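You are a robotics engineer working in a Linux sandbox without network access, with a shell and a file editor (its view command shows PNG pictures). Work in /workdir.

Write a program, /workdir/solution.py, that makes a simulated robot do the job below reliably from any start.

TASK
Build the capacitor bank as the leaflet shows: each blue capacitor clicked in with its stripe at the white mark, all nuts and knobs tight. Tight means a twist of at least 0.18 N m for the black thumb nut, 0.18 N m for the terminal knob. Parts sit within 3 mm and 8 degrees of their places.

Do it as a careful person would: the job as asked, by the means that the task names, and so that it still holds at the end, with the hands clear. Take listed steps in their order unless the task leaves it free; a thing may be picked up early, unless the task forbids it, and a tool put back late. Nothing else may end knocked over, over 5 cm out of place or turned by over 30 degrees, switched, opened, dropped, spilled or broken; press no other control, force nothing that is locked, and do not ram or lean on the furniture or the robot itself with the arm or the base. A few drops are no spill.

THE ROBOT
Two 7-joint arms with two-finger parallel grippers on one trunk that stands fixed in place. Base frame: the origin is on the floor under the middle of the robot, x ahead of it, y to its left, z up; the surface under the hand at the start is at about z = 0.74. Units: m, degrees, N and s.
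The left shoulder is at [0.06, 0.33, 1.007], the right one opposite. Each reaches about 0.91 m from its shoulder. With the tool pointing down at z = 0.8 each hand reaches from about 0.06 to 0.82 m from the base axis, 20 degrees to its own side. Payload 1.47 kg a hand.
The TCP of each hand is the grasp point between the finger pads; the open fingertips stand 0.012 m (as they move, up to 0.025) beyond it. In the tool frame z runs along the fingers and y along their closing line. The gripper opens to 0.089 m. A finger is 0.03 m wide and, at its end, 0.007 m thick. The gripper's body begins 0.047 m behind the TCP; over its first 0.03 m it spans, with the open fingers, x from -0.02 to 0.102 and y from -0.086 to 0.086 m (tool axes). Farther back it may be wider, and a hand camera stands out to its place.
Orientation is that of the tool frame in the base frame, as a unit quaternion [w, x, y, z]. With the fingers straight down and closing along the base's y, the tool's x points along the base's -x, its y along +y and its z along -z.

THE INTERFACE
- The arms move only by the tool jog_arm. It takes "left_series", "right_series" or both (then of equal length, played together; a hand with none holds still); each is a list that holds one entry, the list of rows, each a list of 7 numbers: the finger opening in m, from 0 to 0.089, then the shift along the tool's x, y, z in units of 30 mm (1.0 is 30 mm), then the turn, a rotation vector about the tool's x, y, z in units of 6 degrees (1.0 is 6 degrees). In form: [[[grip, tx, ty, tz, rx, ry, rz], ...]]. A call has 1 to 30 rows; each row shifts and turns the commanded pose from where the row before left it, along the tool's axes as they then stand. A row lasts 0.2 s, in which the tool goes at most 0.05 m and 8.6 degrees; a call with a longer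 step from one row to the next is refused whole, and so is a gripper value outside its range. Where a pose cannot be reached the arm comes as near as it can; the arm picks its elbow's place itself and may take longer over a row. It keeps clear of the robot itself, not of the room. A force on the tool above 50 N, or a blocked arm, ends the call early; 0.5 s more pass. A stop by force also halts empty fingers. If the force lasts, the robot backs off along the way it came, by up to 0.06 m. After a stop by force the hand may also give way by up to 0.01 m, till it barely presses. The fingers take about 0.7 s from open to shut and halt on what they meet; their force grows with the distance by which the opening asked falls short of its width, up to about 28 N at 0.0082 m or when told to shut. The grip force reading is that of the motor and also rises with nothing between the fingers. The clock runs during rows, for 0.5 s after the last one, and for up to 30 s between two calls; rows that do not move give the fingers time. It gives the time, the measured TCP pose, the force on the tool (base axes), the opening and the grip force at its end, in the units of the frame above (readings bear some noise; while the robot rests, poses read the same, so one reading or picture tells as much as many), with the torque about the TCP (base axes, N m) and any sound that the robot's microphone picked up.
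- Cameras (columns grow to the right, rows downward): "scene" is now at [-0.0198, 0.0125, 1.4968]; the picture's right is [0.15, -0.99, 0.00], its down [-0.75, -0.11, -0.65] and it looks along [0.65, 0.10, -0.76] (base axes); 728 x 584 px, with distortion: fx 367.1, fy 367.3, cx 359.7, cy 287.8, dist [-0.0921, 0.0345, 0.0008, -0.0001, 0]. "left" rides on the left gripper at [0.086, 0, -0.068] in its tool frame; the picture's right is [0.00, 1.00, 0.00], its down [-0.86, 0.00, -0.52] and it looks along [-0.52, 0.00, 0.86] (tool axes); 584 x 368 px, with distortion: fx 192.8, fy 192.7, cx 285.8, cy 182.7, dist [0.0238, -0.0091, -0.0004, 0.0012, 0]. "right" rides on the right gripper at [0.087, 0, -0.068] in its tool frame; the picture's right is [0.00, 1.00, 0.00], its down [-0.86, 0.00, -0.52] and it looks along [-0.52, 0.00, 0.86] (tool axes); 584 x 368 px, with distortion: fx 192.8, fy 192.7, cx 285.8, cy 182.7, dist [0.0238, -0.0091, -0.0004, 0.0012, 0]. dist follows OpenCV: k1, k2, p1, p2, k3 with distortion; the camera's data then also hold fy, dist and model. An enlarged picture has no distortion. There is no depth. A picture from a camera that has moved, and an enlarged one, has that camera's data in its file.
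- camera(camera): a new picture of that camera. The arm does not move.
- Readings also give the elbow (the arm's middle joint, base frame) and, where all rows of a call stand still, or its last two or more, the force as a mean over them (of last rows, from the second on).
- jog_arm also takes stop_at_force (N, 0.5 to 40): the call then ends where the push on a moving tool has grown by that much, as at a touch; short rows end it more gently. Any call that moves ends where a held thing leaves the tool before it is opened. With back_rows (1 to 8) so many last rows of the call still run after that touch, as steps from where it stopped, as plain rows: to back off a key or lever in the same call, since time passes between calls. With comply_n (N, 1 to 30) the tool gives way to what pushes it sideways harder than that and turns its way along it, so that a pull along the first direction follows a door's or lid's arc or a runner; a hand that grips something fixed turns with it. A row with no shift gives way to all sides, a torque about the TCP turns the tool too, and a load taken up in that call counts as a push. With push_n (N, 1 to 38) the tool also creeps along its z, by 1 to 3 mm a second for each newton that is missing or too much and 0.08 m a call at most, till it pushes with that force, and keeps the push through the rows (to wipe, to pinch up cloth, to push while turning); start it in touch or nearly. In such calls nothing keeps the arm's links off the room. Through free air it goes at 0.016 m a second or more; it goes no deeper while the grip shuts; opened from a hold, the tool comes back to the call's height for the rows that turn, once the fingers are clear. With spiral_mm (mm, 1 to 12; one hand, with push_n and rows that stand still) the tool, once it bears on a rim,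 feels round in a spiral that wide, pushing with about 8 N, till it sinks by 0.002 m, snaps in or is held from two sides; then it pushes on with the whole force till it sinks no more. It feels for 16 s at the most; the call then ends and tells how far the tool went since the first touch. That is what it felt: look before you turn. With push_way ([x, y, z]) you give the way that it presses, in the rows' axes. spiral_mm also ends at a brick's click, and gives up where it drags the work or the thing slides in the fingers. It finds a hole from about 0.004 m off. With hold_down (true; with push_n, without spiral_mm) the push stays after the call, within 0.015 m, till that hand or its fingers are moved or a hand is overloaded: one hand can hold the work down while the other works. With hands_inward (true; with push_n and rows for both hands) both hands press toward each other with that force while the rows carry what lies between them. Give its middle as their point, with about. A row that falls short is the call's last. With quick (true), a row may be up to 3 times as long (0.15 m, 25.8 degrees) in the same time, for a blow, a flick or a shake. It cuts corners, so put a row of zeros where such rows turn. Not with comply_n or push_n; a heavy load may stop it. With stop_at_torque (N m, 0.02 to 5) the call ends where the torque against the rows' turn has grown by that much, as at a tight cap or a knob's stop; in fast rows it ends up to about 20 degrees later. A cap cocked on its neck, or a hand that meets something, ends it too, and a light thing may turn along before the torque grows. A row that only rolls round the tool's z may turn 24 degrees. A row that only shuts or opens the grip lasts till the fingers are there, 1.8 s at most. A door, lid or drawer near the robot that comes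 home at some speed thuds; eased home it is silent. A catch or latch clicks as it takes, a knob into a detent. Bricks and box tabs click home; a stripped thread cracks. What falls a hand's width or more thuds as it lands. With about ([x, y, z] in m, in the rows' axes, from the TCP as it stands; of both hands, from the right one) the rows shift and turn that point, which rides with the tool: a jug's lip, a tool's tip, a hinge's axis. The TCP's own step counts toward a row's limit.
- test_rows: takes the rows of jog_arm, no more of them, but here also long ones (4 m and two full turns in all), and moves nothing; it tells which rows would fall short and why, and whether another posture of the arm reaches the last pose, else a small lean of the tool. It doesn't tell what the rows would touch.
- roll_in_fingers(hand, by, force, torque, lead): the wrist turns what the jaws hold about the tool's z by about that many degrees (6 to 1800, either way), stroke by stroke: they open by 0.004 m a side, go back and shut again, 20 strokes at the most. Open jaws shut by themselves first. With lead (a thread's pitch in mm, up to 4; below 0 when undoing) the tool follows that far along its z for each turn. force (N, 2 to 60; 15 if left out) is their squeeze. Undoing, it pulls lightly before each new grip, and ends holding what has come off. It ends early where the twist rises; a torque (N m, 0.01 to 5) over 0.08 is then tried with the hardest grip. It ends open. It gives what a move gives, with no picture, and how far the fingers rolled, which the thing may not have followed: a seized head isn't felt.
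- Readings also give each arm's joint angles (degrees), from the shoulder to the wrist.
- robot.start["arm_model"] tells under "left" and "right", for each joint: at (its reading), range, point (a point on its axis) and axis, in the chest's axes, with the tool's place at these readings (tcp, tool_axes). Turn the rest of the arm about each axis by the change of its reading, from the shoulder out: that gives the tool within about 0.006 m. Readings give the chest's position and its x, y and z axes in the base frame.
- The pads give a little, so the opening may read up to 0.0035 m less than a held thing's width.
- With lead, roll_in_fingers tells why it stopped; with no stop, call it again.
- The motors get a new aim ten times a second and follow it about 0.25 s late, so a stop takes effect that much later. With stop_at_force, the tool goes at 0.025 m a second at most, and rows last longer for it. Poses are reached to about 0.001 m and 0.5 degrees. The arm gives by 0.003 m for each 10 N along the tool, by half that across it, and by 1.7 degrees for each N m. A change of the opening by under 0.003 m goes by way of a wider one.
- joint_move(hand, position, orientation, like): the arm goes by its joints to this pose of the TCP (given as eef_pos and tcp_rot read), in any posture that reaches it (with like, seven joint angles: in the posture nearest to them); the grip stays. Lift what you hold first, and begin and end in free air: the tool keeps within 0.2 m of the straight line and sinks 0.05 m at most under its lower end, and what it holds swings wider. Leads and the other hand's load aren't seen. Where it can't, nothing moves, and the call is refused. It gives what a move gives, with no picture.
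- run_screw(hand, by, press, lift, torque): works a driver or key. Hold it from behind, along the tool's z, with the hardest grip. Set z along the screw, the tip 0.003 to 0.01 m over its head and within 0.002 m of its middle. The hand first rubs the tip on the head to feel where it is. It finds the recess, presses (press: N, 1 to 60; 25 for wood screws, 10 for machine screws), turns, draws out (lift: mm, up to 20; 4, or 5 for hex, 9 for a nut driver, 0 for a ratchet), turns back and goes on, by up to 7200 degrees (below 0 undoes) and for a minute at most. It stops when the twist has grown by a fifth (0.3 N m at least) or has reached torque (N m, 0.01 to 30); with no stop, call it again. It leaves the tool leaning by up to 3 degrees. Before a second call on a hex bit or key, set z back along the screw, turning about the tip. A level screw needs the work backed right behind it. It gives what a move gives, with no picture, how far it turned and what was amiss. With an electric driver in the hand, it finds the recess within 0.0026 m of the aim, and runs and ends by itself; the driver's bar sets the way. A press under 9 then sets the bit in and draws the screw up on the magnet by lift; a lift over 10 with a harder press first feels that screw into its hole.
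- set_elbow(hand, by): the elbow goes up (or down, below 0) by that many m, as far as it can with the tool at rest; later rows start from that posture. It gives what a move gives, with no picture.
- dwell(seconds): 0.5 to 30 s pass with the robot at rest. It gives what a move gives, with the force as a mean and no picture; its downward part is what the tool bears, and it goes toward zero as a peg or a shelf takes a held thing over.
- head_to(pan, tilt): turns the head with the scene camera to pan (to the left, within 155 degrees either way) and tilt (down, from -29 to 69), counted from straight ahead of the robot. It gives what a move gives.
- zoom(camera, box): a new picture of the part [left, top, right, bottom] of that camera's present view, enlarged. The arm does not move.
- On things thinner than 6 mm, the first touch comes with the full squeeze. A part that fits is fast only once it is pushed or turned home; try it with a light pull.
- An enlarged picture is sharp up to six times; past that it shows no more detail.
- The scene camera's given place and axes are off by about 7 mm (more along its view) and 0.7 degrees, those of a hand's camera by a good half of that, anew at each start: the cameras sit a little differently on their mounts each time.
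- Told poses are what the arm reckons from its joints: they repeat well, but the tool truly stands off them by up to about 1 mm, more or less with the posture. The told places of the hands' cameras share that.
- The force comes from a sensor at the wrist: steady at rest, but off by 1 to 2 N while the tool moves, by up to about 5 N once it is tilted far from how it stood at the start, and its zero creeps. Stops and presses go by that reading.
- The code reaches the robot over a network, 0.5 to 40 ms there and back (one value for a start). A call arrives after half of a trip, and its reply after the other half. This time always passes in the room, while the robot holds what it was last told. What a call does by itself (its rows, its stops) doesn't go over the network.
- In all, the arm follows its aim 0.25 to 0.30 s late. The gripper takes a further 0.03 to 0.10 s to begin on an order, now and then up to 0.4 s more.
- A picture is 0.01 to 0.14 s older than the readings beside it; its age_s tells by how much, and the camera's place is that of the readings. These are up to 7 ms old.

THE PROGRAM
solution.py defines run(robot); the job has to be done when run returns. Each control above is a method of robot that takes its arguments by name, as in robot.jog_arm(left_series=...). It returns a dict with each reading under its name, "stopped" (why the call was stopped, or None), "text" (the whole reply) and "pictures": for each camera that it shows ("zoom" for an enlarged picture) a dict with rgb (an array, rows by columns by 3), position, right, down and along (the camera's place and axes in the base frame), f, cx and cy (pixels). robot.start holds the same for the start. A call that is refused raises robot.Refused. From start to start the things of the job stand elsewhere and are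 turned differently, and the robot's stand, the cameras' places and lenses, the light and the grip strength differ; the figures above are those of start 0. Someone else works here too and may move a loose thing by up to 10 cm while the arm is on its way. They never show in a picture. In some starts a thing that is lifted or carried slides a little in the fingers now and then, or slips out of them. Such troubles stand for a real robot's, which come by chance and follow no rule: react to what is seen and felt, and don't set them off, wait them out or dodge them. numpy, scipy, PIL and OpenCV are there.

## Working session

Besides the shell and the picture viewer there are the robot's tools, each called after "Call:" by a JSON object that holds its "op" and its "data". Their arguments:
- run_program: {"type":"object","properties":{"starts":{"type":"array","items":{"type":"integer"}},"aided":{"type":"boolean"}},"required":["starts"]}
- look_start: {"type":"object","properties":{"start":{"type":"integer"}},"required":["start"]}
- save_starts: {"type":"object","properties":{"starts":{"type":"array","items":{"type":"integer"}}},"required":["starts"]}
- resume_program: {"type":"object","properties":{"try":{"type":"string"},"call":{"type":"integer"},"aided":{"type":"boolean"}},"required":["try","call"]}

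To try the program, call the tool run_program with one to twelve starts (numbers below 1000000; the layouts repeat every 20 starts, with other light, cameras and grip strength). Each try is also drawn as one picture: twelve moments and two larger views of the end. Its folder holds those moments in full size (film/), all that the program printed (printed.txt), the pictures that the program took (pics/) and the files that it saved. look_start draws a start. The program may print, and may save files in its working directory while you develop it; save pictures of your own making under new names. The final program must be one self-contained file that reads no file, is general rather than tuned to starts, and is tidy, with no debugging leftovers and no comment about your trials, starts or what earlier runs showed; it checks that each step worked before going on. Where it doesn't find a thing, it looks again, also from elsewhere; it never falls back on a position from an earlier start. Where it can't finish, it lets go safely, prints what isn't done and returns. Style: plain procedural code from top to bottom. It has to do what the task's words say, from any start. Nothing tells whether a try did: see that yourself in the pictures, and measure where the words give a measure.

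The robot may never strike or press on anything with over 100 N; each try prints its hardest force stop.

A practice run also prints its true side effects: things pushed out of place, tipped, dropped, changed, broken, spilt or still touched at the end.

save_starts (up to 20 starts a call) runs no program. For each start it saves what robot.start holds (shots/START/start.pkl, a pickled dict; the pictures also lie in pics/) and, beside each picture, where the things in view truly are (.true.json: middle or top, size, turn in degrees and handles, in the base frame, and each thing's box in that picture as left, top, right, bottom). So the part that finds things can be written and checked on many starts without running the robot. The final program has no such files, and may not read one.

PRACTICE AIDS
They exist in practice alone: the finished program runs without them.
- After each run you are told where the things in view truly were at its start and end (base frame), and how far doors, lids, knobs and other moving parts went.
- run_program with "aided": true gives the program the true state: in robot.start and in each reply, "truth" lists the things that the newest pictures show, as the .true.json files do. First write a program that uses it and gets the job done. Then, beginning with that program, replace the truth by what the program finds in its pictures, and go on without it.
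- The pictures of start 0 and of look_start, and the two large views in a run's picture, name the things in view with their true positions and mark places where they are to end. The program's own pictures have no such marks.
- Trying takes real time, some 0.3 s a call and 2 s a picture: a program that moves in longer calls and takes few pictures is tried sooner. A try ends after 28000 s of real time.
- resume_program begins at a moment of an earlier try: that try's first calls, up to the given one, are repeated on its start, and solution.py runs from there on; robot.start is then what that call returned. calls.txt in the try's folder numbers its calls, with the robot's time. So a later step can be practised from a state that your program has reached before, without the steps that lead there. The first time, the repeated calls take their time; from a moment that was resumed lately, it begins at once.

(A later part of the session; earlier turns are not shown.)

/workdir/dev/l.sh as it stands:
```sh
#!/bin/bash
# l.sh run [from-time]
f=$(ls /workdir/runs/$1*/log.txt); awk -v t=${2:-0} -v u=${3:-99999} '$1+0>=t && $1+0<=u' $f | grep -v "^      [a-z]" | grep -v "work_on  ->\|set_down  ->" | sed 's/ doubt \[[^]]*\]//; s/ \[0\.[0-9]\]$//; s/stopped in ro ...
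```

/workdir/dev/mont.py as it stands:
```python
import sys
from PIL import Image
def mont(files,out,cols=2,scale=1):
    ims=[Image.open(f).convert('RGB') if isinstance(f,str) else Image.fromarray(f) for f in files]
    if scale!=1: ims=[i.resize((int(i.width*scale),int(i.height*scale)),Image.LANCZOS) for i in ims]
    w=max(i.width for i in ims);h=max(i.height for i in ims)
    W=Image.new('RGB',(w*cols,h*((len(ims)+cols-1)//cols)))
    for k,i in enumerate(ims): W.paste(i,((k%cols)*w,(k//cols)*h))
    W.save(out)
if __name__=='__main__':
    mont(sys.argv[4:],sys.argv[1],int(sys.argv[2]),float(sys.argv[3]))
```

```bash
cd /workdir/dev; sed -n 330,640p src/e_work.py; cat harness.py inject.py
```

```text
def clicked():
    return WORLD["heard"][-1:] == ["snap"]


def is_in(hand):
    kind = ARMS[hand]["held"]["kind"]
    return clicked() if kind == "capacitor" else underside(hand) < FITTING[kind]["rest"] + FITTING[kind]["slack"]


def put_in(hand, rest):
    """Carries the held part to its rest on the board and lowers it there. It stays in the fingers."""
    arm, held = ARMS[hand], ARMS[hand]["held"]
    kind, fitting = held["kind"], FITTING[held["kind"]]
    travel(hand, WORLD["board"]["pose"] @ rest @ inv(held["grasp"]))
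    for attempt in range(4):
        if not measure_held(hand, 0 if attempt == 2 else 2):
            glide(hand, [arm["aim"]])
            raise Setback(f"the {kind} sits badly in the fingers")
        if not sight_board(look(hand)):
            raise Setback("the board is not where it was")
        goal = WORLD["board"]["pose"] @ rest @ inv(held["grasp"])
        if lean_of(goal) < 168 or norm((goal - arm["aim"])[:2, 3]) > 15:
            raise Setback(f"the {kind} or the board has shifted too far")
        entry = raised(goal, fitting["entry"] - fitting["rest"] + 3)
        if arm["aim"][2, 3] > entry[2, 3] + 25:
            glide(hand, [raised(goal, arm["aim"][2, 3] - goal[2, 3])])
        lower(hand, home_in(hand, entry) @ goal, fitting["force"])
        if not is_in(hand):
            measure_held(hand, 2)
        if attempt and not is_in(hand):
            glide(hand, [arm["aim"]] * 3, push_n=max(fitting["force"], 8), spiral_mm=3)
        if is_in(hand):
            return
        glide(hand, [raised(arm["aim"], fitting["entry"] + 8 - underside(hand))])
        if kind == "capacitor":
            WORLD["heard"].clear()
    raise Setback(f"the {kind} does not go in")


def measure_seated(hand, thing):
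    """The part's step from its seat, as the hand's camera sees it now, or None if it isn't there."""
    kind, expected = thing["kind"], WORLD["board"]["pose"] @ thing["seat"]
    view = look(hand, np.vstack([placed(raised(expected, lift), CORNERS[kind]) for lift in (0, 6)]))
    heights = height_map([other for other in things_but(thing) if corners_of(other)[:, 2].min() > expected[2, 3]])
    doubt = (1, 1, 3, 1, 1, 0.01) if kind in ROUND else (1.5, 1.5, 2, 2, 2, 2)
    at, share, _ = max((fit_edges(kind, raised(expected, lift), [view], heights, doubt, windows=(3, 2, 1, 0.6, 0.6))
                        for lift in (0, 3, 6)), key=lambda fit: fit[1])
    if kind == "capacitor":
        turned, contrast = turned_to_stripe(view, at)
        at = turned_to_cross(view, turned if contrast > 0.15 else at)
    return step_of(inv(expected) @ at) if share > 0.35 else None


def check_seated(hand, thing, heading=None):
    """Looks at a part on the board and returns its step from its seat. One that isn't there has to be looked for."""
    for turn in (0, 90, -90):
        go_and_face(hand, middle_of(thing), (heading_of(ARMS[hand]["aim"]) if heading is None else heading) + turn, 175)
        step = measure_seated(hand, thing) if sight_board(look(hand)) else None
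        if step is not None and norm(step[:2]) < 2.5 and step[2] < 3 + 6 * (thing["kind"] in THREADED) and norm(step[3:]) < 6:
            return step
    forget(thing)
    WORLD["lost at"], WORLD["slipped"] = middle_of(thing), True
    raise Setback(f"the {thing['kind']} does not sit right")


def screw_down(hand, thing):
    """Rolls the nut or knob between the fingers down its stud until it is tight."""
    arm, kind = ARMS[hand], thing["kind"]
    for _ in range(5):
        stopped = call("roll_in_fingers", hand=hand, by=1800, lead=1, torque=TORQUE)["stopped"]
        arm["aim"], arm["exact"], arm["grip"] = told(hand), False, opening(hand)
        step = None if "twist" in str(stopped) else measure_seated(hand, thing)
        if step is None:
            break
        home_in(hand, pose(*(thing["pose"] @ motion(step))[:3, 3]) @ fitting_grip(kind, heading_of(arm["aim"]), "seated tips"))
    rise(hand)
    thing["done"] = check_seated(hand, thing)[2] < 3 and bool(stopped)


def go_back_to(thing):
    """Checks a seated part that is in doubt. Screws a nut or knob on till it is tight, and presses a capacitor home."""
    kind, at = thing["kind"], pose(*thing["pose"][:3, 3])
    grips = [fitting_grip(kind, heading, "seated tips") for heading in range(0, 360, 20) if kind in ROUND]
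    heights, width = height_map(things_but(thing), 1), (FITTING[kind]["width"] + 10) * (kind in THREADED)
    options = [(abs(wrist_of(hand, at @ grip)[1]) + 50 * ARMS[hand]["parked"] + 200 * (not untried(at @ grip)), hand, grip)
               for hand in ARMS for grip in grips if reachable(hand, at @ grip, 50) and headroom(at @ grip, hand_points(width, 4), heights) > 0]
    if not options:
        check_seated(nearest_hand(middle_of(thing)), thing)
        thing["done"] = kind not in THREADED
        return
    _, hand, grip = min(options, key=lambda option: option[0])
    step = check_seated(hand, thing, heading_of(grip))
    pick = pose(*(thing["pose"] @ motion(step))[:3, 3]) @ grip
    if kind in THREADED:
        reach_for(hand, thing, pick, width - 10, 10)
        return screw_down(hand, thing)
    travel(hand, raised(pick, 6), 0)
    lower(hand, pick, FITTING[kind]["force"])
    rise(hand)
    thing["done"] = True


def fit_part(thing, plan, seat):
    """Takes a measured part, puts it in, and checks that it sits."""
    (hand, grip, rest), kind = plan, thing["kind"]
    take(hand, thing, grip, FITTING[kind]["width"], 14 if on_mat(thing) else 8)
    put_in(hand, rest)
    thing = let_go(hand, None if kind in THREADED else 8)
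    thing["seat"] = raised(rest, seat[2, 3] - rest[2, 3])
    set_board(WORLD["board"]["pose"])
    if kind in THREADED:
        return screw_down(hand, thing)
    rise(hand)
    check_seated(hand, thing)
    thing["done"] = True


# ---------------------------------------------------------------- bringing the board within reach

def open_steps():
    taken = [(thing["kind"], thing["seat"][:3, 3]) for thing in THINGS if thing.get("done")]
    return [(kind, seat) for kind, seat in STEPS if not any(kind == other and norm(seat[:3, 3] - at) < 1 for other, at in taken)]


def in_the_way(start, goal):
    """The loose parts that the board would meet on sliding from start to goal."""
    rim = corners(SOLIDS["board"][0])
    swept = cv2.convexHull(np.vstack([placed(start, rim), placed(goal, rim)])[:, :2].astype(np.float32))
    if norm((goal - start)[:2, 3]) < 1:
        return []
    return [thing for thing in loose() if any(cv2.pointPolygonTest(swept, (float(x), float(y)), True) > -7
                                              for x, y, _ in placed(thing["pose"], SKIN[thing["kind"]][::4, :3]))]


def board_goal(spare):
    """The place for the board from which every open step can be done, for the least extra work."""
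    now = WORLD["board"]["pose"]
    shifts = sorted(itertools.product(range(-180, 41, 10), range(-140, 141, 10)), key=norm)
    goals = np.array([pose(*shift) for shift in shifts]) @ now
    costs = norm(shifts, axis=1) + 2 * np.maximum(norm(shifts, axis=1) - 45, 0) + 20 * np.any(shifts, axis=1)
    leaflet = height_map([thing for thing in THINGS if thing["kind"] == "leaflet"], 8)
    sweep = np.array([[135 * np.cos(a), 135 * np.sin(a), -47] for a in np.arange(0, 6.28, 0.15)])
    for kind, seat in open_steps():
        grips, rests, _ = fitting_options(kind, seat)
        count = 12 if kind in THREADED else 4 if kind != "capacitor" else 2
        places = goals[:, None] @ (rests @ grips)[:count]
        takers = {hand: reachable(hand, places, 50, spare).any(1) for hand in ARMS}
        direct = [takers[hand] for hand in ARMS for thing in loose(kind)
                  if norm(middle_of(thing)[:2] - SHOULDER[hand][:2]) < 685 or hand == nearest_hand(middle_of(thing))]
        costs += np.where(np.any(list(takers.values()), axis=0), 70 * ~np.any(direct, axis=0), np.inf)
        if kind in THREADED:
            costs[headroom(goals @ seat @ fitting_grip(kind, 0, "seated tips"), sweep, leaflet) < 0] = np.inf
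    rims = placed(goals, corners(SOLIDS["board"][0])[:4])
    costs[height_at(leaflet, rims).any(1) & np.any(shifts, axis=1)] = np.inf
    best = np.inf, now
    for k in np.argsort(costs):
        if costs[k] < best[0] and min(map(room_to_edge, rims[k])) > 15:
            best = min(best, (costs[k] + 70 * len(in_the_way(now, goals[k])), goals[k]), key=lambda option: option[0])
    return best[1]


def slide_board(goal):
    """Slides the board over the mat by an empty cup and its mark."""
    now, filled = WORLD["board"]["pose"], [tuple(thing["seat"][:2, 3]) for thing in THINGS if "seat" in thing]
    grips = [tool_pose((x, y - 2.3, 16 + tip_reach(47.6)), spin) for x, y in CUPS if (x, y) not in filled for spin in (0, 180)]
    heights = height_map(things_but(WORLD["board"]), 2)
    options = [(3 * abs(grip[0, 3]) + abs(grip[1, 3]) + 0.1 * abs(wrist_of(hand, now @ grip)[1]), hand, grip)
               for hand in ARMS for grip in grips if reachable(hand, np.array([now, goal]) @ grip, 80).all()
               and headroom(np.array([now, goal]) @ grip, hand_points(58, 4), heights).min() > 0]
    if not options:
        raise Setback("the board is out of reach")
    _, hand, grip = min(options, key=lambda option: option[0])
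    travel(hand, now @ grip, 58)
    if not sight_board(look(hand)):
        raise Setback("the board is not where it was")
    pick = WORLD["board"]["pose"] @ grip
    offset = home_in(hand, raised(pick, 12))
    if not glide(hand, [offset @ pick], stop_at_force=5):
        glide(hand, [ARMS[hand]["aim"]], 0)
        if abs(opening(hand) - 47) < 4:
            glide(hand, [offset @ goal @ grip], stop_at_force=18)
            set_board(told(hand) @ inv(grip))
    glide(hand, [ARMS[hand]["aim"]], 56)
    rise(hand)
    if not sight_board(look(hand)):
        raise Setback("the board is not where it was slid")


def place_board():
    """Slides the board to where the hands can work on it, if it isn't there; parts in its way are moved first."""
    if np.allclose(board_goal(2), WORLD["board"]["pose"]):
        WORLD["goal"] = WORLD["board"]["pose"]
        return
    goal = WORLD["goal"] = board_goal(10)
    for _ in range(8):
        now = WORLD["board"]["pose"]
        blocking = in_the_way(now, goal)
        if not blocking:
            return slide_board(goal)
        if inspect(nearest_hand(middle_of(blocking[0])), blocking[0]) and any(thing is blocking[0] for thing in in_the_way(now, goal)):
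            seat = next(seat for kind, seat in open_steps() if kind == blocking[0]["kind"])
            shift(blocking[0], seat, [{"kind": "board", "pose": at} for at in (goal, (now + goal) / 2)])
        if not all_there():
            raise Setback("a part has moved")
    raise Setback("the board's way is not free")


# ---------------------------------------------------------------- the job

def next_step():
    """The first open step. The cups are filled from the far side, so that nothing is carried over the capacitors."""
    steps = open_steps()
    if steps[0][0] != "capacitor" or not loose("capacitor"):
        return steps[0]
    source = inv(WORLD["board"]["pose"]) @ np.r_[np.median([middle_of(thing) for thing in loose("capacitor")], axis=0), 1]
    return max((step for step in steps if step[0] == "capacitor"), key=lambda step: norm(step[1][:, 3] - source))


def work_on(kind, seat):
    """Does one piece of work towards a step: clears the board, sees to a doubtful part, or finds, moves or puts in the step's own."""
    strays = [thing for thing in loose() if over_board(middle_of(thing))]
    doubtful = [thing for thing in THINGS if "seat" in thing and not thing.get("done")]
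    if doubtful and not strays:
        return go_back_to(doubtful[0])
    if not strays and not loose(kind):
        return search_bench(True)
    choice = sorted(strays or loose(kind), key=lambda thing: norm(middle_of(thing) - (WORLD["board"]["pose"] @ seat)[:3, 3]))
    thing = next((thing for thing in choice if not strays and direct_plan(thing, seat)), choice[0])
    if thing["kind"] != kind:
        seat = next(seat for other, seat in open_steps() if other == thing["kind"])
    plan = direct_plan(thing, seat)
    hand, heading = (plan[0], heading_of(thing["pose"] @ plan[1])) if plan else (nearest_hand(middle_of(thing)), None)
    if not inspect(hand, thing, heading) or not all_there() and not WORLD["searched"]:
        return
    plan = direct_plan(thing, seat) if thing["kind"] == kind and not doubtful and len(strays) < 2 else None
    if plan:
        fit_part(thing, plan, seat)
    else:
        shift(thing, seat)


def free_hands():
    for hand, arm in ARMS.items():
        if arm["held"]:
            put_back(hand)
        rise(hand)


def build():
    rounds, left = 0, len(STEPS)
    while open_steps():
        rounds, left = (0 if len(open_steps()) < left else rounds + 1), min(left, len(open_steps()))
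        if rounds > 20:
            return
        if rounds % 10 == 0:
            FAILED_PICKS.clear()
        WORLD["whim"] = 15 * max(rounds - 2, 0)
        try:
            free_hands()
            if "pop" in WORLD["heard"]:
                for thing in THINGS:
                    thing["done"] = thing.get("done") and thing["kind"] != "capacitor"
            WORLD["heard"].clear()
            if rounds % 5 == 4:
                survey()
            if not all_there() and not WORLD["searched"]:
                search_bench(False)
            WORLD["searched"] = not all_there()
            if WORLD.get("goal") is None or norm((WORLD["goal"] - WORLD["board"]["pose"])[:2, 3]) > 8:
                place_board()
            work_on(*next_step())
        except (Setback, WORLD["robot"].Refused) as setback:
            print(f"Setback: {setback}")
            WORLD["searched"] = False


def run(robot):
    WORLD.update(robot=robot, readings=dict(robot.start))
    for name, picture in robot.start["pictures"].items():
        LENS[name] = {"fix": np.eye(4), "f": picture["f"], "centre": np.array([picture["cx"], picture["cy"]]),
                      "size": np.array(picture["rgb"].shape[1::-1])}
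    for hand, arm in ARMS.items():
        arm["aim"] = told(hand)
        LENS[hand]["mount"] = inv(told(hand)) @ camera_of(robot.start["pictures"][hand])
    for _ in range(3):
        try:
            get_bearings()
        except (Setback, robot.Refused) as setback:
            print(f"Setback: {setback}")
        else:
            build()
            break
    with contextlib.suppress(Setback, robot.Refused):
        free_hands()
        for hand in ARMS:
            park(hand)
    undone = [kind for kind, _ in open_steps()]
    print("Not done: " + ", ".join(undone) if undone else "The capacitor bank is built.")


# ================= development harness =================
import pickle, sys, traceback, copy, time as _time
_PICS=[]; _F=None; _G=globals(); _STAT={'drops':0}
def _t(): return WORLD['readings'].get('time_s')
def _p(T): return f"({T[0,3]:.1f},{T[1,3]:.1f},{T[2,3]:.1f}|{direction(T[:2,0]):.1f},{lean_of(T):.1f})"
def _log(s):
    _F.write(f"{_t():7.1f} #{len(_PICS):3d} {s}\n"); _F.flush()
def _fmt(a):
    if isinstance(a,np.ndarray): return _p(a) if a.shape==(4,4) else str(np.round(a,2).tolist()) if a.size<8 else '..'
    if isinstance(a,dict): return a['kind']+_p(a['pose']) if 'kind' in a and 'pose' in a else 'view' if 'rgb' in a else '{}'
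    if isinstance(a,(tuple,list)): return '['+','.join(map(_fmt,a[:5]))+']'
    if isinstance(a,float): return f"{a:.2f}"
    return str(a)
_NAME={'board':'link board','strap':'hold-down strap','red bar':'sleeved bus bar','blue bar':'sleeved bus bar','snubber':'snubber capacitor','capacitor':'link capacitor','nut':'black thumb nut','red knob':'terminal knob','blue knob':'terminal knob'}
def _truth(kind,at):
    m=placed(at,[MIDDLE[kind]])[0]; c=[t for t in WORLD['readings'].get('truth',[]) if t['name']==_NAME[kind]]
    if not c: return ''
    t=min(c,key=lambda t:norm(np.array(t['centre'])*1e3-BENCH-m)); d=m-(np.array(t['centre'])*1e3-BENCH)
    return f" TRUTH d={np.round(d,1).tolist()} dyaw={wrap(direction(at[:2,0])-t['yaw']):.1f} tilt={t['tilt']}"
def _trace(name,after=None,before=False):
    f=_G[name]
    def g(*a,**k):
        if before: _log(f"> {name} {' '.join(map(_fmt,a))}")
        c=_time.process_time(); r=f(*a,**k)
        _log(f"{name} {'' if before else ' '.join(map(_fmt,a))} -> {_fmt(r)} {after(r,*a) if after else ''} [{_time.process_time()-c:.1f}]")
        return r
    _G[name]=g
_new_view=new_view
def new_view(rgb,camera,focal,centre,cover=()):
    _PICS.append(dict(jpg=cv2.imencode('.jpg',np.ascontiguousarray(rgb),[1,96,cv2.IMWRITE_JPEG_SAMPLING_FACTOR,cv2.IMWRITE_JPEG_SAMPLING_FACTOR_444])[1],args=(camera,focal,centre,cover),things=copy.deepcopy(THINGS),arms=copy.deepcopy(ARMS),told={h:told(h) for h in ARMS},outline=WORLD.get('outline'),lens=copy.deepcopy(LENS),tag=sys._getframe(2).f_code.co_name,t=_t(),truth=WORLD['readings'].get('truth')))
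    return _new_view(rgb,camera,focal,centre,cover)
_call=call
def call(control,**a):
    _DRIFT=abs(elbow_drift(a['hand'])).max() if 'hand' in a else 0
    try: r=_call(control,**a)
    except WORLD['robot'].Refused as e:
        _log(f"   REFUSED {control} {str(e)[:200]}"); raise
    h=a.get('hand') or ('left' if 'left_series' in a else 'right')
    heard=[l for l in r['text'].splitlines() if l.startswith('heard')]
    opt={k:v for k,v in a.items() if k in('stop_at_force','push_n','spiral_mm','by')}
    if control in('jog_arm','roll_in_fingers') and (opt or r['stopped'] or heard):
        ex={k:v for k,v in r.items() if not k.startswith(('left','right','chest','head','time','text','pict','truth','stopped'))}
        _log(f"   {control} {opt} at {_p(told(h))} F={r[h+'_force']} w={opening(h):.1f} {(r['stopped'] or '').replace('the force on the tool changed by as much as was asked','touch')[:90].split('; the comm')[0]} {ex}")
    elif control=='joint_move' and _DRIFT>15: _log(f"   joint_move {h} drift {_DRIFT:.0f} -> {abs(elbow_drift(h)).max():.0f} {r[h+'_joint angles']}")
    elif heard: _log(f"   {control} {heard}")
    for l in r['text'].splitlines():
        if 'out of reach' in l: _log('   '+l[:200]+str(r[h+'_joint angles']))
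    if control=='test_rows' and any('fall short' in k for k in r): _log('   test_rows '+r['text'][:300].replace('\n',' '))
    return r
_fit=fit_edges
def fit_edges(kind,*a,**k):
    r=_fit(kind,*a,**k); _STAT['fit']=f"share {r[1]:.2f} doubt {np.round(r[2],2).tolist()}"
    _STAT['best']=max(_STAT.get('best',0),r[1]); return r
def _best(): return f"best {_STAT.pop('best',0):.2f}"
_sp=search_pose
def search_pose(*a,**k):
    r=_sp(*a,**k); _STAT['share']=f"colour {r[1]:.2f}"; return r
_setback=Setback.__init__
def _sb(self,m):
    Exception.__init__(self,m); _log('SETBACK '+m)
    k=len(open_steps()); _STAT['sb',k]=_STAT.get(('sb',k),0)+1
    if _STAT['sb',k]>_LIMIT: raise KeyboardInterrupt
_LIMIT=9
Setback.__init__=_sb
_trace('calibrate',lambda r:str({h:np.round(step_of(LENS[h]['fix']),2).tolist() for h in ARMS})+_p(WORLD['board']['pose'])+_truth('board',WORLD['board']['pose']))
_trace('get_bearings',lambda r:str(np.round(step_of(LENS['scene']['fix']),2).tolist())+''.join('\n      '+_fmt(t)+(_truth(t['kind'],t['pose']) if t['kind']!='leaflet' else '') for t in THINGS))
_trace('sight_board',lambda r,*a:_p(WORLD['board']['pose'])+_STAT['fit']+_best()[:0])
_trace('inspect',lambda r,h,t,*a:_truth(t['kind'],t['pose'])+' '+_STAT['fit']+_best()[:0])
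_trace('measure_anyhow',lambda r,h,t,*a:_STAT.get('share','')); _trace('go_back_to',before=True)
_trace('measure_held',lambda r,h,*a:str(np.round(step_of(inv(ARMS[h]['held']['grasp'])@np.diag([1,-1,-1,1.])),1).tolist())+_best()+_truth(ARMS[h]['held']['kind'],told(h)@ARMS[h]['held']['grasp']))
_trace('measure_seated',lambda r,*a:_best())
_trace('board_goal'); _trace('slide_board',before=True); _trace('survey',lambda r:str({k:missing(k) for k in STOCK if missing(k)}))
_trace('search_bench',lambda r,*a:str({k:missing(k) for k in STOCK if missing(k)}),True)
_trace('take',lambda r,h,*a:f"w={opening(h):.1f}"); _trace('set_down',before=True); _trace('shift',before=True); _trace('put_in',lambda r,h,*a:f"under {underside(h):.1f}"); _trace('work_on',before=True); _trace('arm_agrees')
_home=home_in
def home_in(h,g):
    r=_home(h,g); _log(f"   home_in off {np.round(r[:2,3],2).tolist()} miss {np.round((g-told(h))[:3,3],2).tolist()}"); return r
_disc=discover
def discover(*a):
    n=len(THINGS); c=_time.process_time(); _disc(*a); _log(f'discover {len(a[0])} '+' '.join(_fmt(t)+_truth(t['kind'],t['pose']) for t in THINGS[n:n+3])+f" [{_time.process_time()-c:.1f}]")
_rech=recheck
def recheck(*a):
    b=list(THINGS); r=_rech(*a)
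    if r: _log('recheck lost '+' '.join(_fmt(t) for t in b if not any(t is o for o in THINGS)))
    return r
_work=work_on
def work_on(*a):
    k=len(open_steps()); _STAT['w',k]=_STAT.get(('w',k),0)+1
    if _STAT['w',k]>_LIMIT+3: raise KeyboardInterrupt
    return _work(*a)
_run=run
def run(robot):
    global _F
    _F=open('log.txt','w'); WORLD['readings']=dict(robot.start)
    try: _run(robot)
    except KeyboardInterrupt: print('given up')
    except BaseException: traceback.print_exc(file=sys.stdout)
    finally:
        _log('END'); print('sim',_t(),'pics',len(_PICS)); pickle.dump(_PICS,open('views.pkl','wb'))


# ================= drop injection =================
_RNG=None; _IN={}
_P={'capacitor':0.25,'strap':0.5,'nut':0.55,'red bar':0.5,'blue bar':0.5,'snubber':0.5,'red knob':0.55,'blue knob':0.55}
_take0=take
def take(hand,thing,*a):
    global _RNG
    if _RNG is None: _RNG=np.random.default_rng(int(abs(WORLD['robot'].start['left_eef_pos'][0])*1e4)+_SEED)
    _take0(hand,thing,*a); _IN.clear(); k=('drops',len(open_steps()))
    if _RNG.random()<_P[thing['kind']]*(0.4 if _STAT.get(k) else 1): _IN[hand]=int(_RNG.integers(2,22))
_call1=call
def call(control,**a):
    h='left' if 'left_series' in a else 'right'
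    if control!='jog_arm' or h not in _IN or not ARMS[h]['held']: return _call1(control,**a)
    rows=a[h+'_series'][0]; k=_IN[h]
    if k>=len(rows) or len(a)>1:
        _IN[h]=max(0,k-len(rows)); return _call1(control,**a)
    del _IN[h]; w=min(0.089,(ARMS[h]['held']['width']+8)/1000); s=('drops',len(open_steps())); _STAT[s]=1
    rows=rows[:k]+[[w,*r[1:]] for r in rows[k:k+2]]
    _call1(control,**{h+'_series':[rows]}); ARMS[h]['grip']=w*1000
    _log(f"INJECTED DROP {ARMS[h]['held']['kind']} at {_p(told(h))} over board {over_board(told(h)[:3,3])}")
    return dict(WORLD['readings'],stopped='the held thing left the tool')
_SEED=0
```

```bash
cd /workdir/dev; cat m.sh; cat t12.py; ls ../runs | tail -15; ./m.sh 034_start51 | tail -60 | cut -c1-220
```

```text
#!/bin/bash
# m.sh run from to: only the main events
./l.sh "$@" | grep -v test_rows | grep "INJECT\|SETBACK\|REFUSED\|reach\|inspect\| take\|> set_down\|discover [0-9] [a-z]\|recheck\|put_in\|heard\|go_back_to [a-z]" | sed 's/ share [0-9.]*//; s/ dyaw=[-0-9.]*//; s/\([0-9]\)\.[0-9]\([,|)]\)/\1\2/g; s/ -> None//; s/ None ->//; s/  */ /g' | cut -c1-150
from off import *
from scipy.spatial import ConvexHull
V=views('028_start3'); i=109; v=restore(V[i-1]); THINGS[:]=THINGS[:2]; base=list(THINGS)
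def com(kind):
    m=[];c=[]
    for s in SOLIDS[kind]:
        w=cv2.contourArea(s[0].astype(np.float32))*(s[2]-s[1])*(6 if s[3] in('brass','copper') and 'bar' not in kind else 1); m.append(w); c.append(corners(s).mean(0))
    return np.average(c,0,m)
def settle_down(kind,d):
    P=CORNERS[kind]-com(kind); H=ConvexHull(P); N=H.equations[:,:3]
    f=lambda d:(P@d).max()
    rng=np.random.default_rng(0)
    for s in [0.02]*300+[0.002]*100:
        e=d+rng.normal(size=(30,3))*s; e/=norm(e,axis=1)[:,None]; h=(e@P.T).max(1)
        if h.min()<f(d): d=e[h.argmin()]
    return N[(N@d).argmax()]
def rest(kind,at):
    d=-at[2,:3]; n=settle_down(kind,d); R=Rotation.align_vectors([d],[n])[0].as_matrix()
    o=at.copy(); o[:3,:3]=at[:3,:3]@R; return raised(o,-placed(o,CORNERS[kind])[:,2].min())
rng=np.random.default_rng(1)
for kind in sys.argv[1:]:
  seen={}
  for _ in range(60):
    at=rest(kind,frame(Rotation.random(random_state=rng).as_matrix(),(520,380,0))); key=round(lean_of(at)/4) if kind in ROUND else tuple((at[2,:3]*4).round())
    seen.setdefault(key,[]).append(at)
  for key,ats in seen.items():
   for at in ats[:2]:
    s=f"{kind} n={len(ats)} up={at[2,:3].round(2)}:"
    for k in range(5):
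        if lean_of(at)<8 or kind=='strap' and lean_of(at)>172: s+=' OK'; break
        t={'kind':kind,'pose':at}; THINGS[:]=base+[t]; got={}
        M.arm_agrees=lambda *a:True; M.take=lambda h,t,g,w,sp:got.update(g=g,w=w,pick=t['pose']@g); M.set_down=lambda h,p:got.update(p=p)
        try: M.shift(t,next(s for k_,s in STEPS if k_==kind))
        except Setback as e: s+=' FAIL'; break
        tl=lambda p:np.degrees(np.arctan2(p[2,0],-p[2,2]))
        at=rest(kind,got['p']@inv(got['g'])); s+=f" w{got['w']:.0f} {tl(got['pick']):.0f}>{tl(got['p']):.0f} {at[2,:3].round(1)}"
    print(s,flush=True)
033_start2
033_start20
033_start7
034_start40
034_start42
034_start47
034_start50
034_start51
034_start53
034_start54
034_start55
034_start56
034_start57
034_start58
034_start59
 372.3 # 64 right hand out of reach, approached as far as the arm can: row 2 (row 2: joint 1 at its end (1 is at the shoulder); short by 0.012 m and 7
 372.3 # 64 SETBACK the right hand did not get through: None
 372.3 # 64 > set_down right (425,100,26|11,179)
 386.6 # 66 inspect right nut(425,100,0|-32,0) 31.85 -> True TRUTH d=[0, -0, 0.0] tilt=0
 393.4 # 66 take right nut(425,100,0|-32,0) (0,0,26|80,180) 26 14 w=25.1
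 395.4 # 66 right hand out of reach, approached as far as the arm can: row 7 (row 7: joint 1 at its end (1 is at the shoulder); short by 0.043 m and 0
 395.4 # 66 SETBACK the right hand did not get through: None
 395.4 # 66 > set_down right (525,150,27|47,179)
 396.2 # 66 right hand out of reach, approached as far as the arm can: row 1 (row 1: joint 1 at its end (1 is at the shoulder); short by 0.04 m and 0.
 396.2 # 66 SETBACK the right hand did not get through: None
 396.2 # 66 > set_down right (425,125,27|66,179)
 398.0 # 66 right hand out of reach, approached as far as the arm can: row 6 (row 6: joint 1 at its end (1 is at the shoulder); short by 0.01 m and 1.
 398.0 # 66 REFUSED joint_move it found no way there; nothing moved
 398.0 # 66 > set_down right (425,125,27|66,179)
 398.9 # 66 REFUSED joint_move it found no way there; nothing moved
 398.9 # 66 > set_down right (425,125,27|66,179)
 399.7 # 66 REFUSED joint_move it found no way there; nothing moved
 399.7 # 66 > set_down right (425,125,27|66,179)
 413.9 # 68 inspect right nut(425,126,0|-8,0) 86.43 -> True TRUTH d=[0, -0, 0.0] tilt=0
 420.3 # 68 take right nut(425,126,0|-8,0) (0,0,26|100,180) 26 14 w=25.5
 427.6 # 70 put_in right (-92,27,79|60,0) under 79.6
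 603.6 # 78 inspect right nut(419,-169,14|-60,96) True TRUTH d=[-0, 0, 0.7] tilt=90
 614.5 # 78 take right nut(419,-169,14|-60,96) (-13,6,10|-177,90) 26 16 w=25.1
 614.5 # 78 > set_down right (425,-175,27|20,180)
 637.9 # 82 inspect right nut(431,-171,14|-71,94) True TRUTH d=[-0, 0, 0.6] tilt=90 [1.0]
 649.6 # 82 take right nut(431,-171,14|-71,94) (10,10,10|73,90) 26 16 w=25.1
 649.6 # 82 > set_down right (425,-175,27|20,180)
 651.2 # 82 INJECTED DROP nut at (425,-175,49|20,179) over board False
 651.2 # 82 SETBACK the nut slipped out
 654.3 # 83 discover 1 nut(419,-175,0|-69,0) TRUTH d=[-5, -1, -5.0] tilt=90
 668.6 # 87 inspect right nut(431,-169,14|-63,95) 10.37 -> True TRUTH d=[-0, 0, 0.7] tilt=90
 680.3 # 87 take right nut(431,-169,14|-63,95) (5,13,10|95,90) 26 16 w=25.1
 680.3 # 87 > set_down right (425,-175,27|20,180)
 703.2 # 91 inspect right nut(432,-171,14|-61,94) True TRUTH d=[0, 0, 0.6] tilt=90
 714.7 # 91 take right nut(432,-171,14|-61,94) (-13,6,4|-175,90) 26 16 w=25.1
 714.7 # 91 > set_down right (425,-175,27|20,180)
 750.8 # 96 inspect right nut(428,-174,13|-65,93) True TRUTH d=[-0, -0, 0.4] tilt=90
 769.9 # 96 take right nut(428,-174,13|-65,93) (-13,6,10|-178,90) 26 16 w=25.5
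 769.9 # 96 > set_down right (425,-175,27|20,180)
 793.2 #100 inspect right nut(434,-171,14|-71,94) True TRUTH d=[0, 0, 0.6] tilt=90
 805.0 #100 take right nut(434,-171,14|-71,94) (6,15,10|95,90) 26 16 w=24.7
 805.0 #100 > set_down right (425,-175,29|20,180)
 828.4 #104 inspect right nut(433,-171,14|-65,94) True TRUTH d=[0, 0, 0.6] tilt=90
 839.4 #104 take right nut(433,-171,14|-65,94) (-10,10,16|164,90) 26 16 w=25.1
 839.4 #104 > set_down right (425,-175,27|20,180)
 861.7 #108 inspect right nut(439,-170,14|-74,94) True TRUTH d=[0, 0, 0.5] tilt=90
 872.0 #108 take right nut(439,-170,14|-74,94) (8,16,1|91,90) 26 16 w=25.5
 872.0 #108 > set_down right (425,-175,31|20,180)
 895.1 #112 inspect right nut(424,-173,14|118,93) True TRUTH d=[-0, 0, 0.5] tilt=90
 908.6 #112 take right nut(424,-173,14|118,93) (13,-5,4|5,90) 26 16 w=25.1
 908.6 #112 > set_down right (425,-175,27|20,180)
 942.1 #117 inspect right nut(428,-173,13|108,93) True TRUTH d=[-0, 0, 0.4] tilt=90
 956.5 #117 take right nut(428,-173,13|108,93) (7,-15,1|-36,90) 26 16 w=25.1
 956.5 #117 > set_down right (425,-175,29|20,180)
 981.2 #121 inspect right nut(426,-174,14|-74,93) True TRUTH d=[-0, 0, 0.4] tilt=90
 994.9 #121 take right nut(426,-174,14|-74,93) (8,15,19|62,100) 26 16 w=25.1
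 994.9 #121 > set_down right (400,-175,30|20,170)
 1019.2 #125 inspect right nut(419,-169,14|-58,95) True TRUTH d=[-0, 0, 0.7] tilt=90
 1030.6 #125 take right nut(419,-169,14|-58,95) (-13,6,16|-175,90) 26 16 w=25.5
 1030.6 #125 > set_down right (400,-175,27|20,180)
```

```bash
cd /workdir/dev; cat off.py; cat resume.py; cat rs.sh
```

```text
import sys,pickle,glob,cv2,numpy as np,time,types
sys.path.insert(0,'/workdir/dev')
from mont import mont
np.set_printoptions(precision=2,suppress=True,linewidth=200)
src=''.join(open(f).read() for f in sorted(glob.glob('/workdir/dev/src/*.py')))
open('/workdir/dev/main.py','w').write(src)
import main as M
from main import *
def cam_of(pic): return frame(np.column_stack([pic['right'],pic['down'],pic['along']]),np.array(pic['position'])*1e3-BENCH)
def view_of(pic,cover=()): return new_view(pic['rgb'],cam_of(pic),pic['f'],(pic['cx'],pic['cy']),cover)
PAL=np.array([(0,0,255),(255,0,0),(255,140,0),(255,255,0),(200,170,60),(120,0,160),(255,255,255),(0,0,0),(0,160,0),(0,90,90),(0,0,0)],float)
def classes(v):
    f=v['fits'][:-1].copy(); f[4]*=0.9; f[7]=0
    return np.clip(PAL[f.argmax(0)]*f.max(0)[...,None],0,255).astype(np.uint8)
def gainpic(p,m): 
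    g=p['gain'][MATERIALS.index(m)]; return np.clip(np.dstack([-g,g,0*g])*255,0,255).astype(np.uint8)
def draw(v,things,im=None,col=(255,0,255)):
    im=np.clip(v['rgb'],0,255).astype(np.uint8).copy() if im is None else im
    for h in hulls_of(things):
        p,d=project(v,h)
        if d.min()>8: cv2.polylines(im,[cv2.convexHull((p*16).round().astype(np.int32))],True,col,1,cv2.LINE_AA,4)
    return im
def draw_edges(v,kind,at,im=None,heights=None):
    im=np.clip(v['rgb'],0,255).astype(np.uint8).copy() if im is None else im
    E=EDGES[kind]; P=placed(at,E[:,:3]); O=E[:,3:6]@at[:3,:3].T
    ok=(((v['pose'][:3,3]-P)*O).sum(1)*E[:,9]>=0)&in_sight(v,P,height_map([]) if heights is None else heights)
    for u in project(v,P[ok])[0]: cv2.circle(im,(int(u[0]*16),int(u[1]*16)),20,(255,0,255),-1,cv2.LINE_AA,4)
    if ok.any():
        p,t,a=find_edges(v,E[ok],at,0.5); u,d=project(v,placed(at,p))
        for q,m,z in zip(u,((t-u)*a).sum(1),d):
            if abs(m)<2*max(.15*v['f']/z,.45): cv2.circle(im,(int(q[0]*16),int(q[1]*16)),20,(0,255,0),-1,cv2.LINE_AA,4)
    return im
def show(T): return f"({T[0,3]:.1f},{T[1,3]:.1f},{T[2,3]:.1f}) yaw {direction(T[:2,0]):.1f} lean {lean_of(T):.1f}"
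def log(r): return pickle.load(open(glob.glob(f'/workdir/runs/{r}/log.pkl')[0],'rb'))
def views(r): return pickle.load(open(sorted(glob.glob(f'/workdir/runs/{r}*/views.pkl'),key=len)[0],'rb'))
def restore(e):
    THINGS[:]=pickle.loads(pickle.dumps(e['things'])); LENS.update(e['lens'])
    for h in ARMS: ARMS[h]=pickle.loads(pickle.dumps(e['arms'][h]))
    if THINGS: WORLD['board']=THINGS[0]; WORLD['outline']=e['outline']; WORLD['goal']=THINGS[0]['pose']
    return new_view(cv2.imdecode(e['jpg'],1),*e['args'])
FITS=[]
def verbose():
    f,s,ag=M.fit_edges,M.search_pose,M.agreement
    def g(k,st,vs,*a,**kw):
        r=f(k,st,vs,*a,**kw); print('  fit',k,show(st),'->',show(r[0]),f'{r[1]:.2f}'); FITS.append((k,r[0],vs,a[0],r[1])); return r
    def h(k,st,ps,*a,**kw):
        r=s(k,st,ps,*a,**kw); print('  search',k,show(r[0]),f'{r[1]:.2f}',ag(k,r[0][None],ps)[0]*1e3); return r
    M.fit_edges,M.search_pose=g,h
def replay(V,i):
    """restores picture i (1-based); look() then returns the following pictures in turn"""
    v=restore(V[i-1]); st={'i':i-1}
    def look(*a):
        e=V[st['i']]; st['e']=e; st['i']+=1; return new_view(cv2.imdecode(e['jpg'],1),*e['args'])
    st['e']=V[i-1]; M.look=look; M.told=lambda h:st['e']['told'][h]; M.go_and_face=lambda *a,**k:None
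    return v
def central(v,kind=None): return min([t for t in THINGS if t['kind'] in STOCK and kind in (None,t['kind'])],key=lambda t:norm(project(v,[middle_of(t)])[0][0]-(292,184)))
def fitpics(): return [draw_edges(v,k,at,None,h) for k,at,vs,h,s in FITS for v in vs]

WORLD.update(slipped=False,whim=0,heard=[],readings={h+'_joint angles':[0]*7 for h in ARMS})


# ================= resume from a saved view =================
def get_bearings():
    V=pickle.load(open(f'/workdir/runs/{_RUN}/views.pkl','rb'))
    def restore(e):
        THINGS[:]=e['things']; LENS.update(e['lens'])
        if THINGS: WORLD['board']=THINGS[0]
        return _new_view(cv2.imdecode(e['jpg'],1),*e['args'])
    v=restore([e for e in V if e['tag']=='get_bearings'][-1]); find_bench(v); discover([v]); recheck(v)
    if all_there(): note_backdrop(v)
    restore(V[_PIC-1]); WORLD['slipped']=True; WORLD['goal']=WORLD['board']['pose']
    for h in ARMS: ARMS[h]['grip']=opening(h)
_run1=run
def run(robot):
    robot.start['pictures']=pickle.load(open('/workdir/shots/0/start.pkl','rb'))['pictures']; _run1(robot)
#!/bin/bash
# rs.sh RUN PIC [inject.py]: builds a resuming solution; prints the call number
cd /workdir/dev; r=$(basename /workdir/runs/$1*); echo "_RUN='$r'; _PIC=$2" > /tmp/rs.py; ./mk.sh harness.py $3 resume.py /tmp/rs.py
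t=$(python3 -c "import pickle;print(pickle.load(open('/workdir/runs/$r/views.pkl','rb'))[$2-1]['t'])"); echo $r time $t; grep -n "zoom" /workdir/runs/$r/calls.txt | sed -n "$2p"
```

```bash
cd /workdir/dev; cat l.sh; ./l.sh 034_start51 | grep -n "joint_move\|take \|> set_down\|INJECT" | sed -n 1,60p | cut -c1-190 | grep -B6 -A6 "drift 1[0-9][0-9]" | head -40; echo; ./m.sh 034_start54 | tail -22 | cut -c1-170
```

```text
#!/bin/bash
# l.sh run [from-time]
f=$(ls /workdir/runs/$1*/log.txt); awk -v t=${2:-0} -v u=${3:-99999} '$1+0>=t && $1+0<=u' $f | grep -v "^      [a-z]" | grep -v "work_on  ->\|set_down  ->" | sed 's/ doubt \[[^]]*\]//; s/ \[0\.[0-9]\]$//; s/stopped in row [0-9]* ([a-z]* hand): //; s/ {}$//; s/jog_arm {.stop_at_force.: \([0-9.]*\)}/jog F\1/; s/\.0\([,|)]\)/\1/g' | cut -c1-200
127:  299.5 # 55    joint_move left drift 15 -> 3 [-66.8, -12.4, -3.1, 121.3, -0.7, 70.9, 0.4]
128:  305.9 # 55    joint_move right drift 28 -> 11 [0.5, 29.3, 10.6, 96.4, -6.4, 54.9, -17.5]
132:  311.8 # 57 take right nut(642.8,-233.3,0|-84.1,0) (0,0,26.9|80,180) 26 14 -> None w=25.8
133:  314.7 # 57 INJECTED DROP nut at (507.4,-125.7,100.2|4.6,179.8) over board False
146:  342.5 # 62 take right nut(458.8,-182.2,16.5|130.6,177.7) (5.1,-10.9,-10.8|114.9,60) 26 16 -> None w=25.8
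147:  342.5 # 62 > set_down right (425,-175,31.1|20,165)
148:  347.4 # 62    joint_move right drift 110 -> 112 [134.9, -39.1, -108.7, 127.2, -39.8, 63.2, 32.8]
151:  354.6 # 62    joint_move right drift 104 -> 104 [126.9, -34, -97.3, 124.6, -32.2, 71.1, 29.1]
154:  357.7 # 62    joint_move right drift 127 -> 120 [134.3, -53.6, -100.8, 102.8, -55.2, 73.8, 62.6]
155:  358.8 # 62    joint_move right drift 120 -> 119 [132.9, -70.4, -88.2, 101.8, -70.4, 87.5, 68.9]
156:  359.5 # 62    joint_move right drift 119 -> 119 [133, -70.3, -88.3, 101.7, -70.3, 87.6, 68.9]
159:  362.1 # 64    joint_move right drift 139 -> 139 [147.9, -76.7, -92.1, 72.3, -76.5, 91.9, 59.7]
160:  363.0 # 64    joint_move right drift 139 -> 139 [147.9, -79.6, -88.2, 72.1, -80.5, 94.7, 60.1]
162:  366.6 # 64 take right nut(698.1,-224.5,0|-59.7,0) (0,0,26.9|40,180) 26 14 -> None w=25.5
165:  371.2 # 64 > set_down right (550,150,26.7|85.2,179.8)
168:  372.3 # 64 > set_down right (425,100,26.7|11.8,179.6)
169:  375.2 # 64    joint_move right drift 122 -> 122 [171.3, -80.9, -93.2, 100.1, -81.7, 84.9, 79.1]
172:  382.1 # 64    joint_move right drift 122 -> 122 [171.4, -74.9, -88.3, 98, -74.8, 89, 77.8]
174:  384.4 # 64    joint_move right drift 121 -> 121 [171.2, -73.7, -88.9, 98.6, -73.8, 88.6, 58.1]
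175:  385.1 # 64    joint_move right drift 121 -> 121 [171.2, -72.6, -89.8, 98.7, -72.7, 87.5, 57.9]
176:  385.9 # 64    joint_move right drift 121 -> 121 [171.2, -71.6, -90.6, 98.7, -71.9, 86.7, 57.7]
177:  386.6 # 64    joint_move right drift 121 -> 121 [171.3, -70.7, -91.3, 98.8, -71, 85.8, 57.4]
180:  389.1 # 66    joint_move right drift 122 -> 122 [171.9, -71.5, -91.1, 97.6, -71.8, 86.6, 41.2]
181:  389.8 # 66    joint_move right drift 122 -> 122 [171.9, -71.5, -91.1, 97.6, -71.8, 86.6, 41.2]
183:  393.4 # 66 take right nut(425.2,100.5,0|-32.5,0) (0,0,26.9|80,180) 26 14 -> None w=25.1
186:  395.4 # 66 > set_down right (525,150,27.2|47,179.8)
189:  396.2 # 66 > set_down right (425,125,27.2|66.7,179.9)
191:  398.0 # 66    REFUSED joint_move it found no way there; nothing moved
192:  398.0 # 66 > set_down right (425,125,27.2|66.7,179.9)
193:  398.9 # 66    REFUSED joint_move it found no way there; nothing moved

 553.6 # 78 inspect left nut(439,-175,0|117,0) -72.42 -> True TRUTH d=[-1, 0, 0.0] tilt=0
 559.4 # 78 take left nut(439,-175,0|117,0) (0,0,26|-160,180) 26 14 w=26.0
 562.9 # 78 INJECTED DROP nut at (366,224,129|-11,179) over board True
 562.9 # 78 SETBACK the nut slipped out
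 569.5 # 80 discover 2 nut(411,124,46|-72,137) TRUTH d=[33, 49, -41.2] tilt=0
 585.5 # 84 inspect left nut(403,123,39|-3,88) False TRUTH d=[22, 51, -42.5] tilt=0 [1.0]
 608.4 # 87 discover 2 nut(403,187,47|42,81) TRUTH d=[22, 115, -33.6] tilt=0
 624.7 # 91 inspect left nut(402,180,48|154,95) False TRUTH d=[20, 108, -33.8] tilt=0
 647.2 # 94 discover 2 nut(475,107,15|18,92) TRUTH d=[101, 27, -66.4] tilt=0
 660.2 # 98 inspect left nut(460,108,16|-98,83) False TRUTH d=[86, 28, -64.2] tilt=0
 684.3 #102 discover 2 nut(398,193,45|14,73) TRUTH d=[21, 120, -34.1] tilt=0
 698.1 #106 inspect left nut(403,181,50|44,104) False TRUTH d=[21, 108, -33.8] tilt=0
 719.0 #109 discover 2 nut(476,106,14|89,91) TRUTH d=[102, 27, -67.2] tilt=0
 731.8 #113 inspect left nut(460,90,16|90,82) False TRUTH d=[86, 9, -64.4] tilt=0
 753.1 #116 discover 2 nut(396,149,56|63,110) TRUTH d=[20, 65, -28.7] tilt=0
 766.7 #120 inspect left nut(402,140,44|11,93) False TRUTH d=[25, 54, -37.8] tilt=0
 813.2 #128 discover 3 nut(376,241,20|88,82) TRUTH d=[2, 163, -60.0] tilt=0 [1.1]
 828.3 #132 inspect left nut(396,243,37|97,84) False TRUTH d=[6, 162, -44.1] tilt=0
 915.1 #148 discover 2 nut(360,147,44|138,79) TRUTH d=[-25, 60, -36.2] tilt=0
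 946.5 #153 inspect left nut(357,140,38|158,93) False TRUTH d=[-26, 53, -44.1] tilt=0
 1062.9 #174 discover 1 nut(787,-531,12|-148,81) TRUTH d=[405, -619, -68.8] tilt=0
 1079.5 #178 inspect right nut(704,-551,8|79,58) False TRUTH d=[322, -624, -69.5] tilt=0
```

```bash
cd /workdir/runs; grep -h "joint_move" 03[134]_*/log.txt | grep drift | sed 's/.*drift \([0-9]*\) -> \([0-9]*\).*/\1 \2/' | awk '{a=int($1/20)*20; b=int($2/20)*20; c[a" "b]++} END{for(k in c) print k, c[k]}' | sort -n; grep -l "drift [5-9][0-9] \|drift 1[0-9][0-9]" 03[134]_*/log.txt
```

```text
0 0 450
20 0 962
20 20 71
40 0 117
40 20 187
40 40 23
60 0 6
60 20 34
60 40 57
60 60 8
80 40 3
80 60 15
80 80 21
100 100 44
100 120 1
100 60 1
100 80 1
120 0 2
120 100 3
120 120 54
140 120 2
140 140 25
160 0 1
031_start12/log.txt
031_start5/log.txt
031_start6/log.txt
031_start9/log.txt
033_start10/log.txt
033_start13/log.txt
033_start14/log.txt
033_start15/log.txt
033_start16/log.txt
033_start17/log.txt
033_start19/log.txt
033_start2/log.txt
033_start20/log.txt
033_start7/log.txt
034_start40/log.txt
034_start42/log.txt
034_start47/log.txt
034_start50/log.txt
034_start51/log.txt
034_start53/log.txt
034_start54/log.txt
034_start55/log.txt
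034_start56/log.txt
034_start57/log.txt
034_start58/log.txt
034_start59/log.txt
```

```bash
cd /workdir/runs; for f in 03[134]_*/log.txt; do n=$(grep "joint_move" $f | grep -c -- "-> \([89][0-9]\|1[0-9][0-9]\) "); [ $n -gt 0 ] && echo $f $n; done; grep -h "joint_move" 033_*/log.txt | grep "drift \([7-9][0-9]\|1[0-9][0-9]\) " | head -20; grep -h -A3 -B1 "drift 1[0-9][0-9] -> [0-9] " 03[134]_*/log.txt | cut -c1-150 | head -20
```

```text
031_start12/log.txt 2
031_start6/log.txt 1
033_start14/log.txt 17
033_start2/log.txt 19
034_start40/log.txt 3
034_start42/log.txt 77
034_start50/log.txt 2
034_start51/log.txt 15
034_start54/log.txt 12
034_start55/log.txt 2
034_start58/log.txt 1
  587.8 # 72    joint_move left drift 72 -> 48 [-22.0, -17.3, -42.9, 120.8, -12.2, 72.4, 10.3]
 1275.3 #120    joint_move right drift 74 -> 50 [-20.6, -17.7, -44.0, 120.9, -12.9, 72.5, 10.6]
   55.9 #  5    joint_move right drift 152 -> 148 [-100.1, -63.4, 110.1, 59.5, 57.2, 87.9, 106.2]
   56.8 #  5    joint_move right drift 148 -> 147 [-98.4, -68.7, 100.0, 59.3, 66.7, 92.6, 104.0]
   57.7 #  5    joint_move right drift 147 -> 146 [-98.0, -73.2, 92.2, 58.9, 74.4, 96.8, 102.9]
   58.6 #  5    joint_move right drift 146 -> 146 [-98.2, -76.8, 85.9, 58.6, 80.7, 100.3, 102.2]
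   63.1 #  6    joint_move right drift 122 -> 122 [-74.2, -71.0, 84.6, 96.3, 70.5, 93.2, -2.1]
   63.9 #  6    joint_move right drift 122 -> 121 [-74.0, -70.0, 85.3, 96.4, 69.7, 92.4, -1.9]
   64.7 #  6    joint_move right drift 121 -> 121 [-73.9, -68.8, 86.3, 96.5, 68.6, 91.2, -1.6]
   65.5 #  6    joint_move right drift 121 -> 121 [-73.8, -67.8, 87.1, 96.5, 67.7, 90.4, -1.3]
   66.2 #  6    joint_move right drift 121 -> 121 [-73.8, -66.7, 87.9, 96.6, 66.7, 89.4, -1.0]
   70.1 #  7    joint_move right drift 122 -> 121 [-58.2, -58.6, 94.5, 96.9, 59.1, 82.6, -72.2]
   70.9 #  7    joint_move right drift 121 -> 121 [-58.2, -58.6, 94.5, 96.9, 59.1, 82.6, -72.2]
   71.6 #  7    joint_move right drift 121 -> 121 [-58.2, -58.6, 94.5, 96.9, 59.1, 82.6, -72.2]
   72.4 #  7    joint_move right drift 121 -> 121 [-58.2, -58.6, 94.5, 96.9, 59.1, 82.6, -72.2]
   77.4 #  8    joint_move right drift 151 -> 149 [-86.7, -65.5, 107.2, 57.6, 60.4, 89.8, -151.0]
   78.3 #  8    joint_move right drift 149 -> 148 [-85.9, -69.5, 99.5, 57.1, 67.8, 93.6, -152.4]
   79.2 #  8    joint_move right drift 148 -> 148 [-85.5, -72.6, 93.7, 56.9, 73.5, 96.5, -153.3]
   80.0 #  8    joint_move right drift 148 -> 148 [-85.5, -72.6, 93.7, 56.9, 73.4, 96.5, -153.3]
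   89.5 #  9    joint_move right drift 88 -> 71 [-141.2, -27.8, 59.3, 120.0, 24.5, 76.3, -20.8]
 1095.3 #131    left hand out of reach, approached as far as the arm can: row 2 (row 2: joint 1, 6 at its end (1 is at the shoulder); short by 0.025 m
 1101.8 #131    joint_move left drift 172 -> 4 [-66.0, -12.3, -3.8, 121.2, -1.0, 71.0, 0.5]
 1107.7 #131    joint_move left drift 39 -> 39 [-34.7, 1.3, 39.1, 134.8, -0.9, 44.1, 43.3]
 1107.7 #132 sight_board view False -> True (616.7,76.9,0.0|-99.1,0.0)share 0.71 doubt [0.25, 0.74, 0.51, 0.09, 0.1, 0.17] [0.0]
 1107.7 #133 inspect left red knob(488.0,298.6,0.0|149.3,0.0) 38.13 -> True  TRUTH d=[0.0, -1.4, 0.4] dyaw=163.3 tilt=0 share 0.69 doubt [0.08, 0.08, 
--
  211.2 # 32 > work_on capacitor (0.0,58.0,14.0|0.0,0.0)
  220.0 # 32    joint_move left drift 135 -> 4 [-66.1, -12.2, -3.8, 121.1, -0.8, 71.2, 0.4]
  226.4 # 32    joint_move left drift 39 -> 39 [-10.3, -1.1, 38.9, 134.4, 0.6, 46.4, -30.1]
  226.4 # 33 sight_board view False -> True (581.3,54.2,0.0|-90.4,0.0)share 0.58 doubt [0.27, 0.18, 0.4, 0.1, 0.09, 0.15] [0.1]
  226.4 # 34 inspect left capacitor(436.6,120.9,-0.0|-56.2,0.0) -58.46 -> True  TRUTH d=[-1.4, -0.2, 0.0] dyaw=-1.2 tilt=0 share 0.51 doubt [0.07, 0.0
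```

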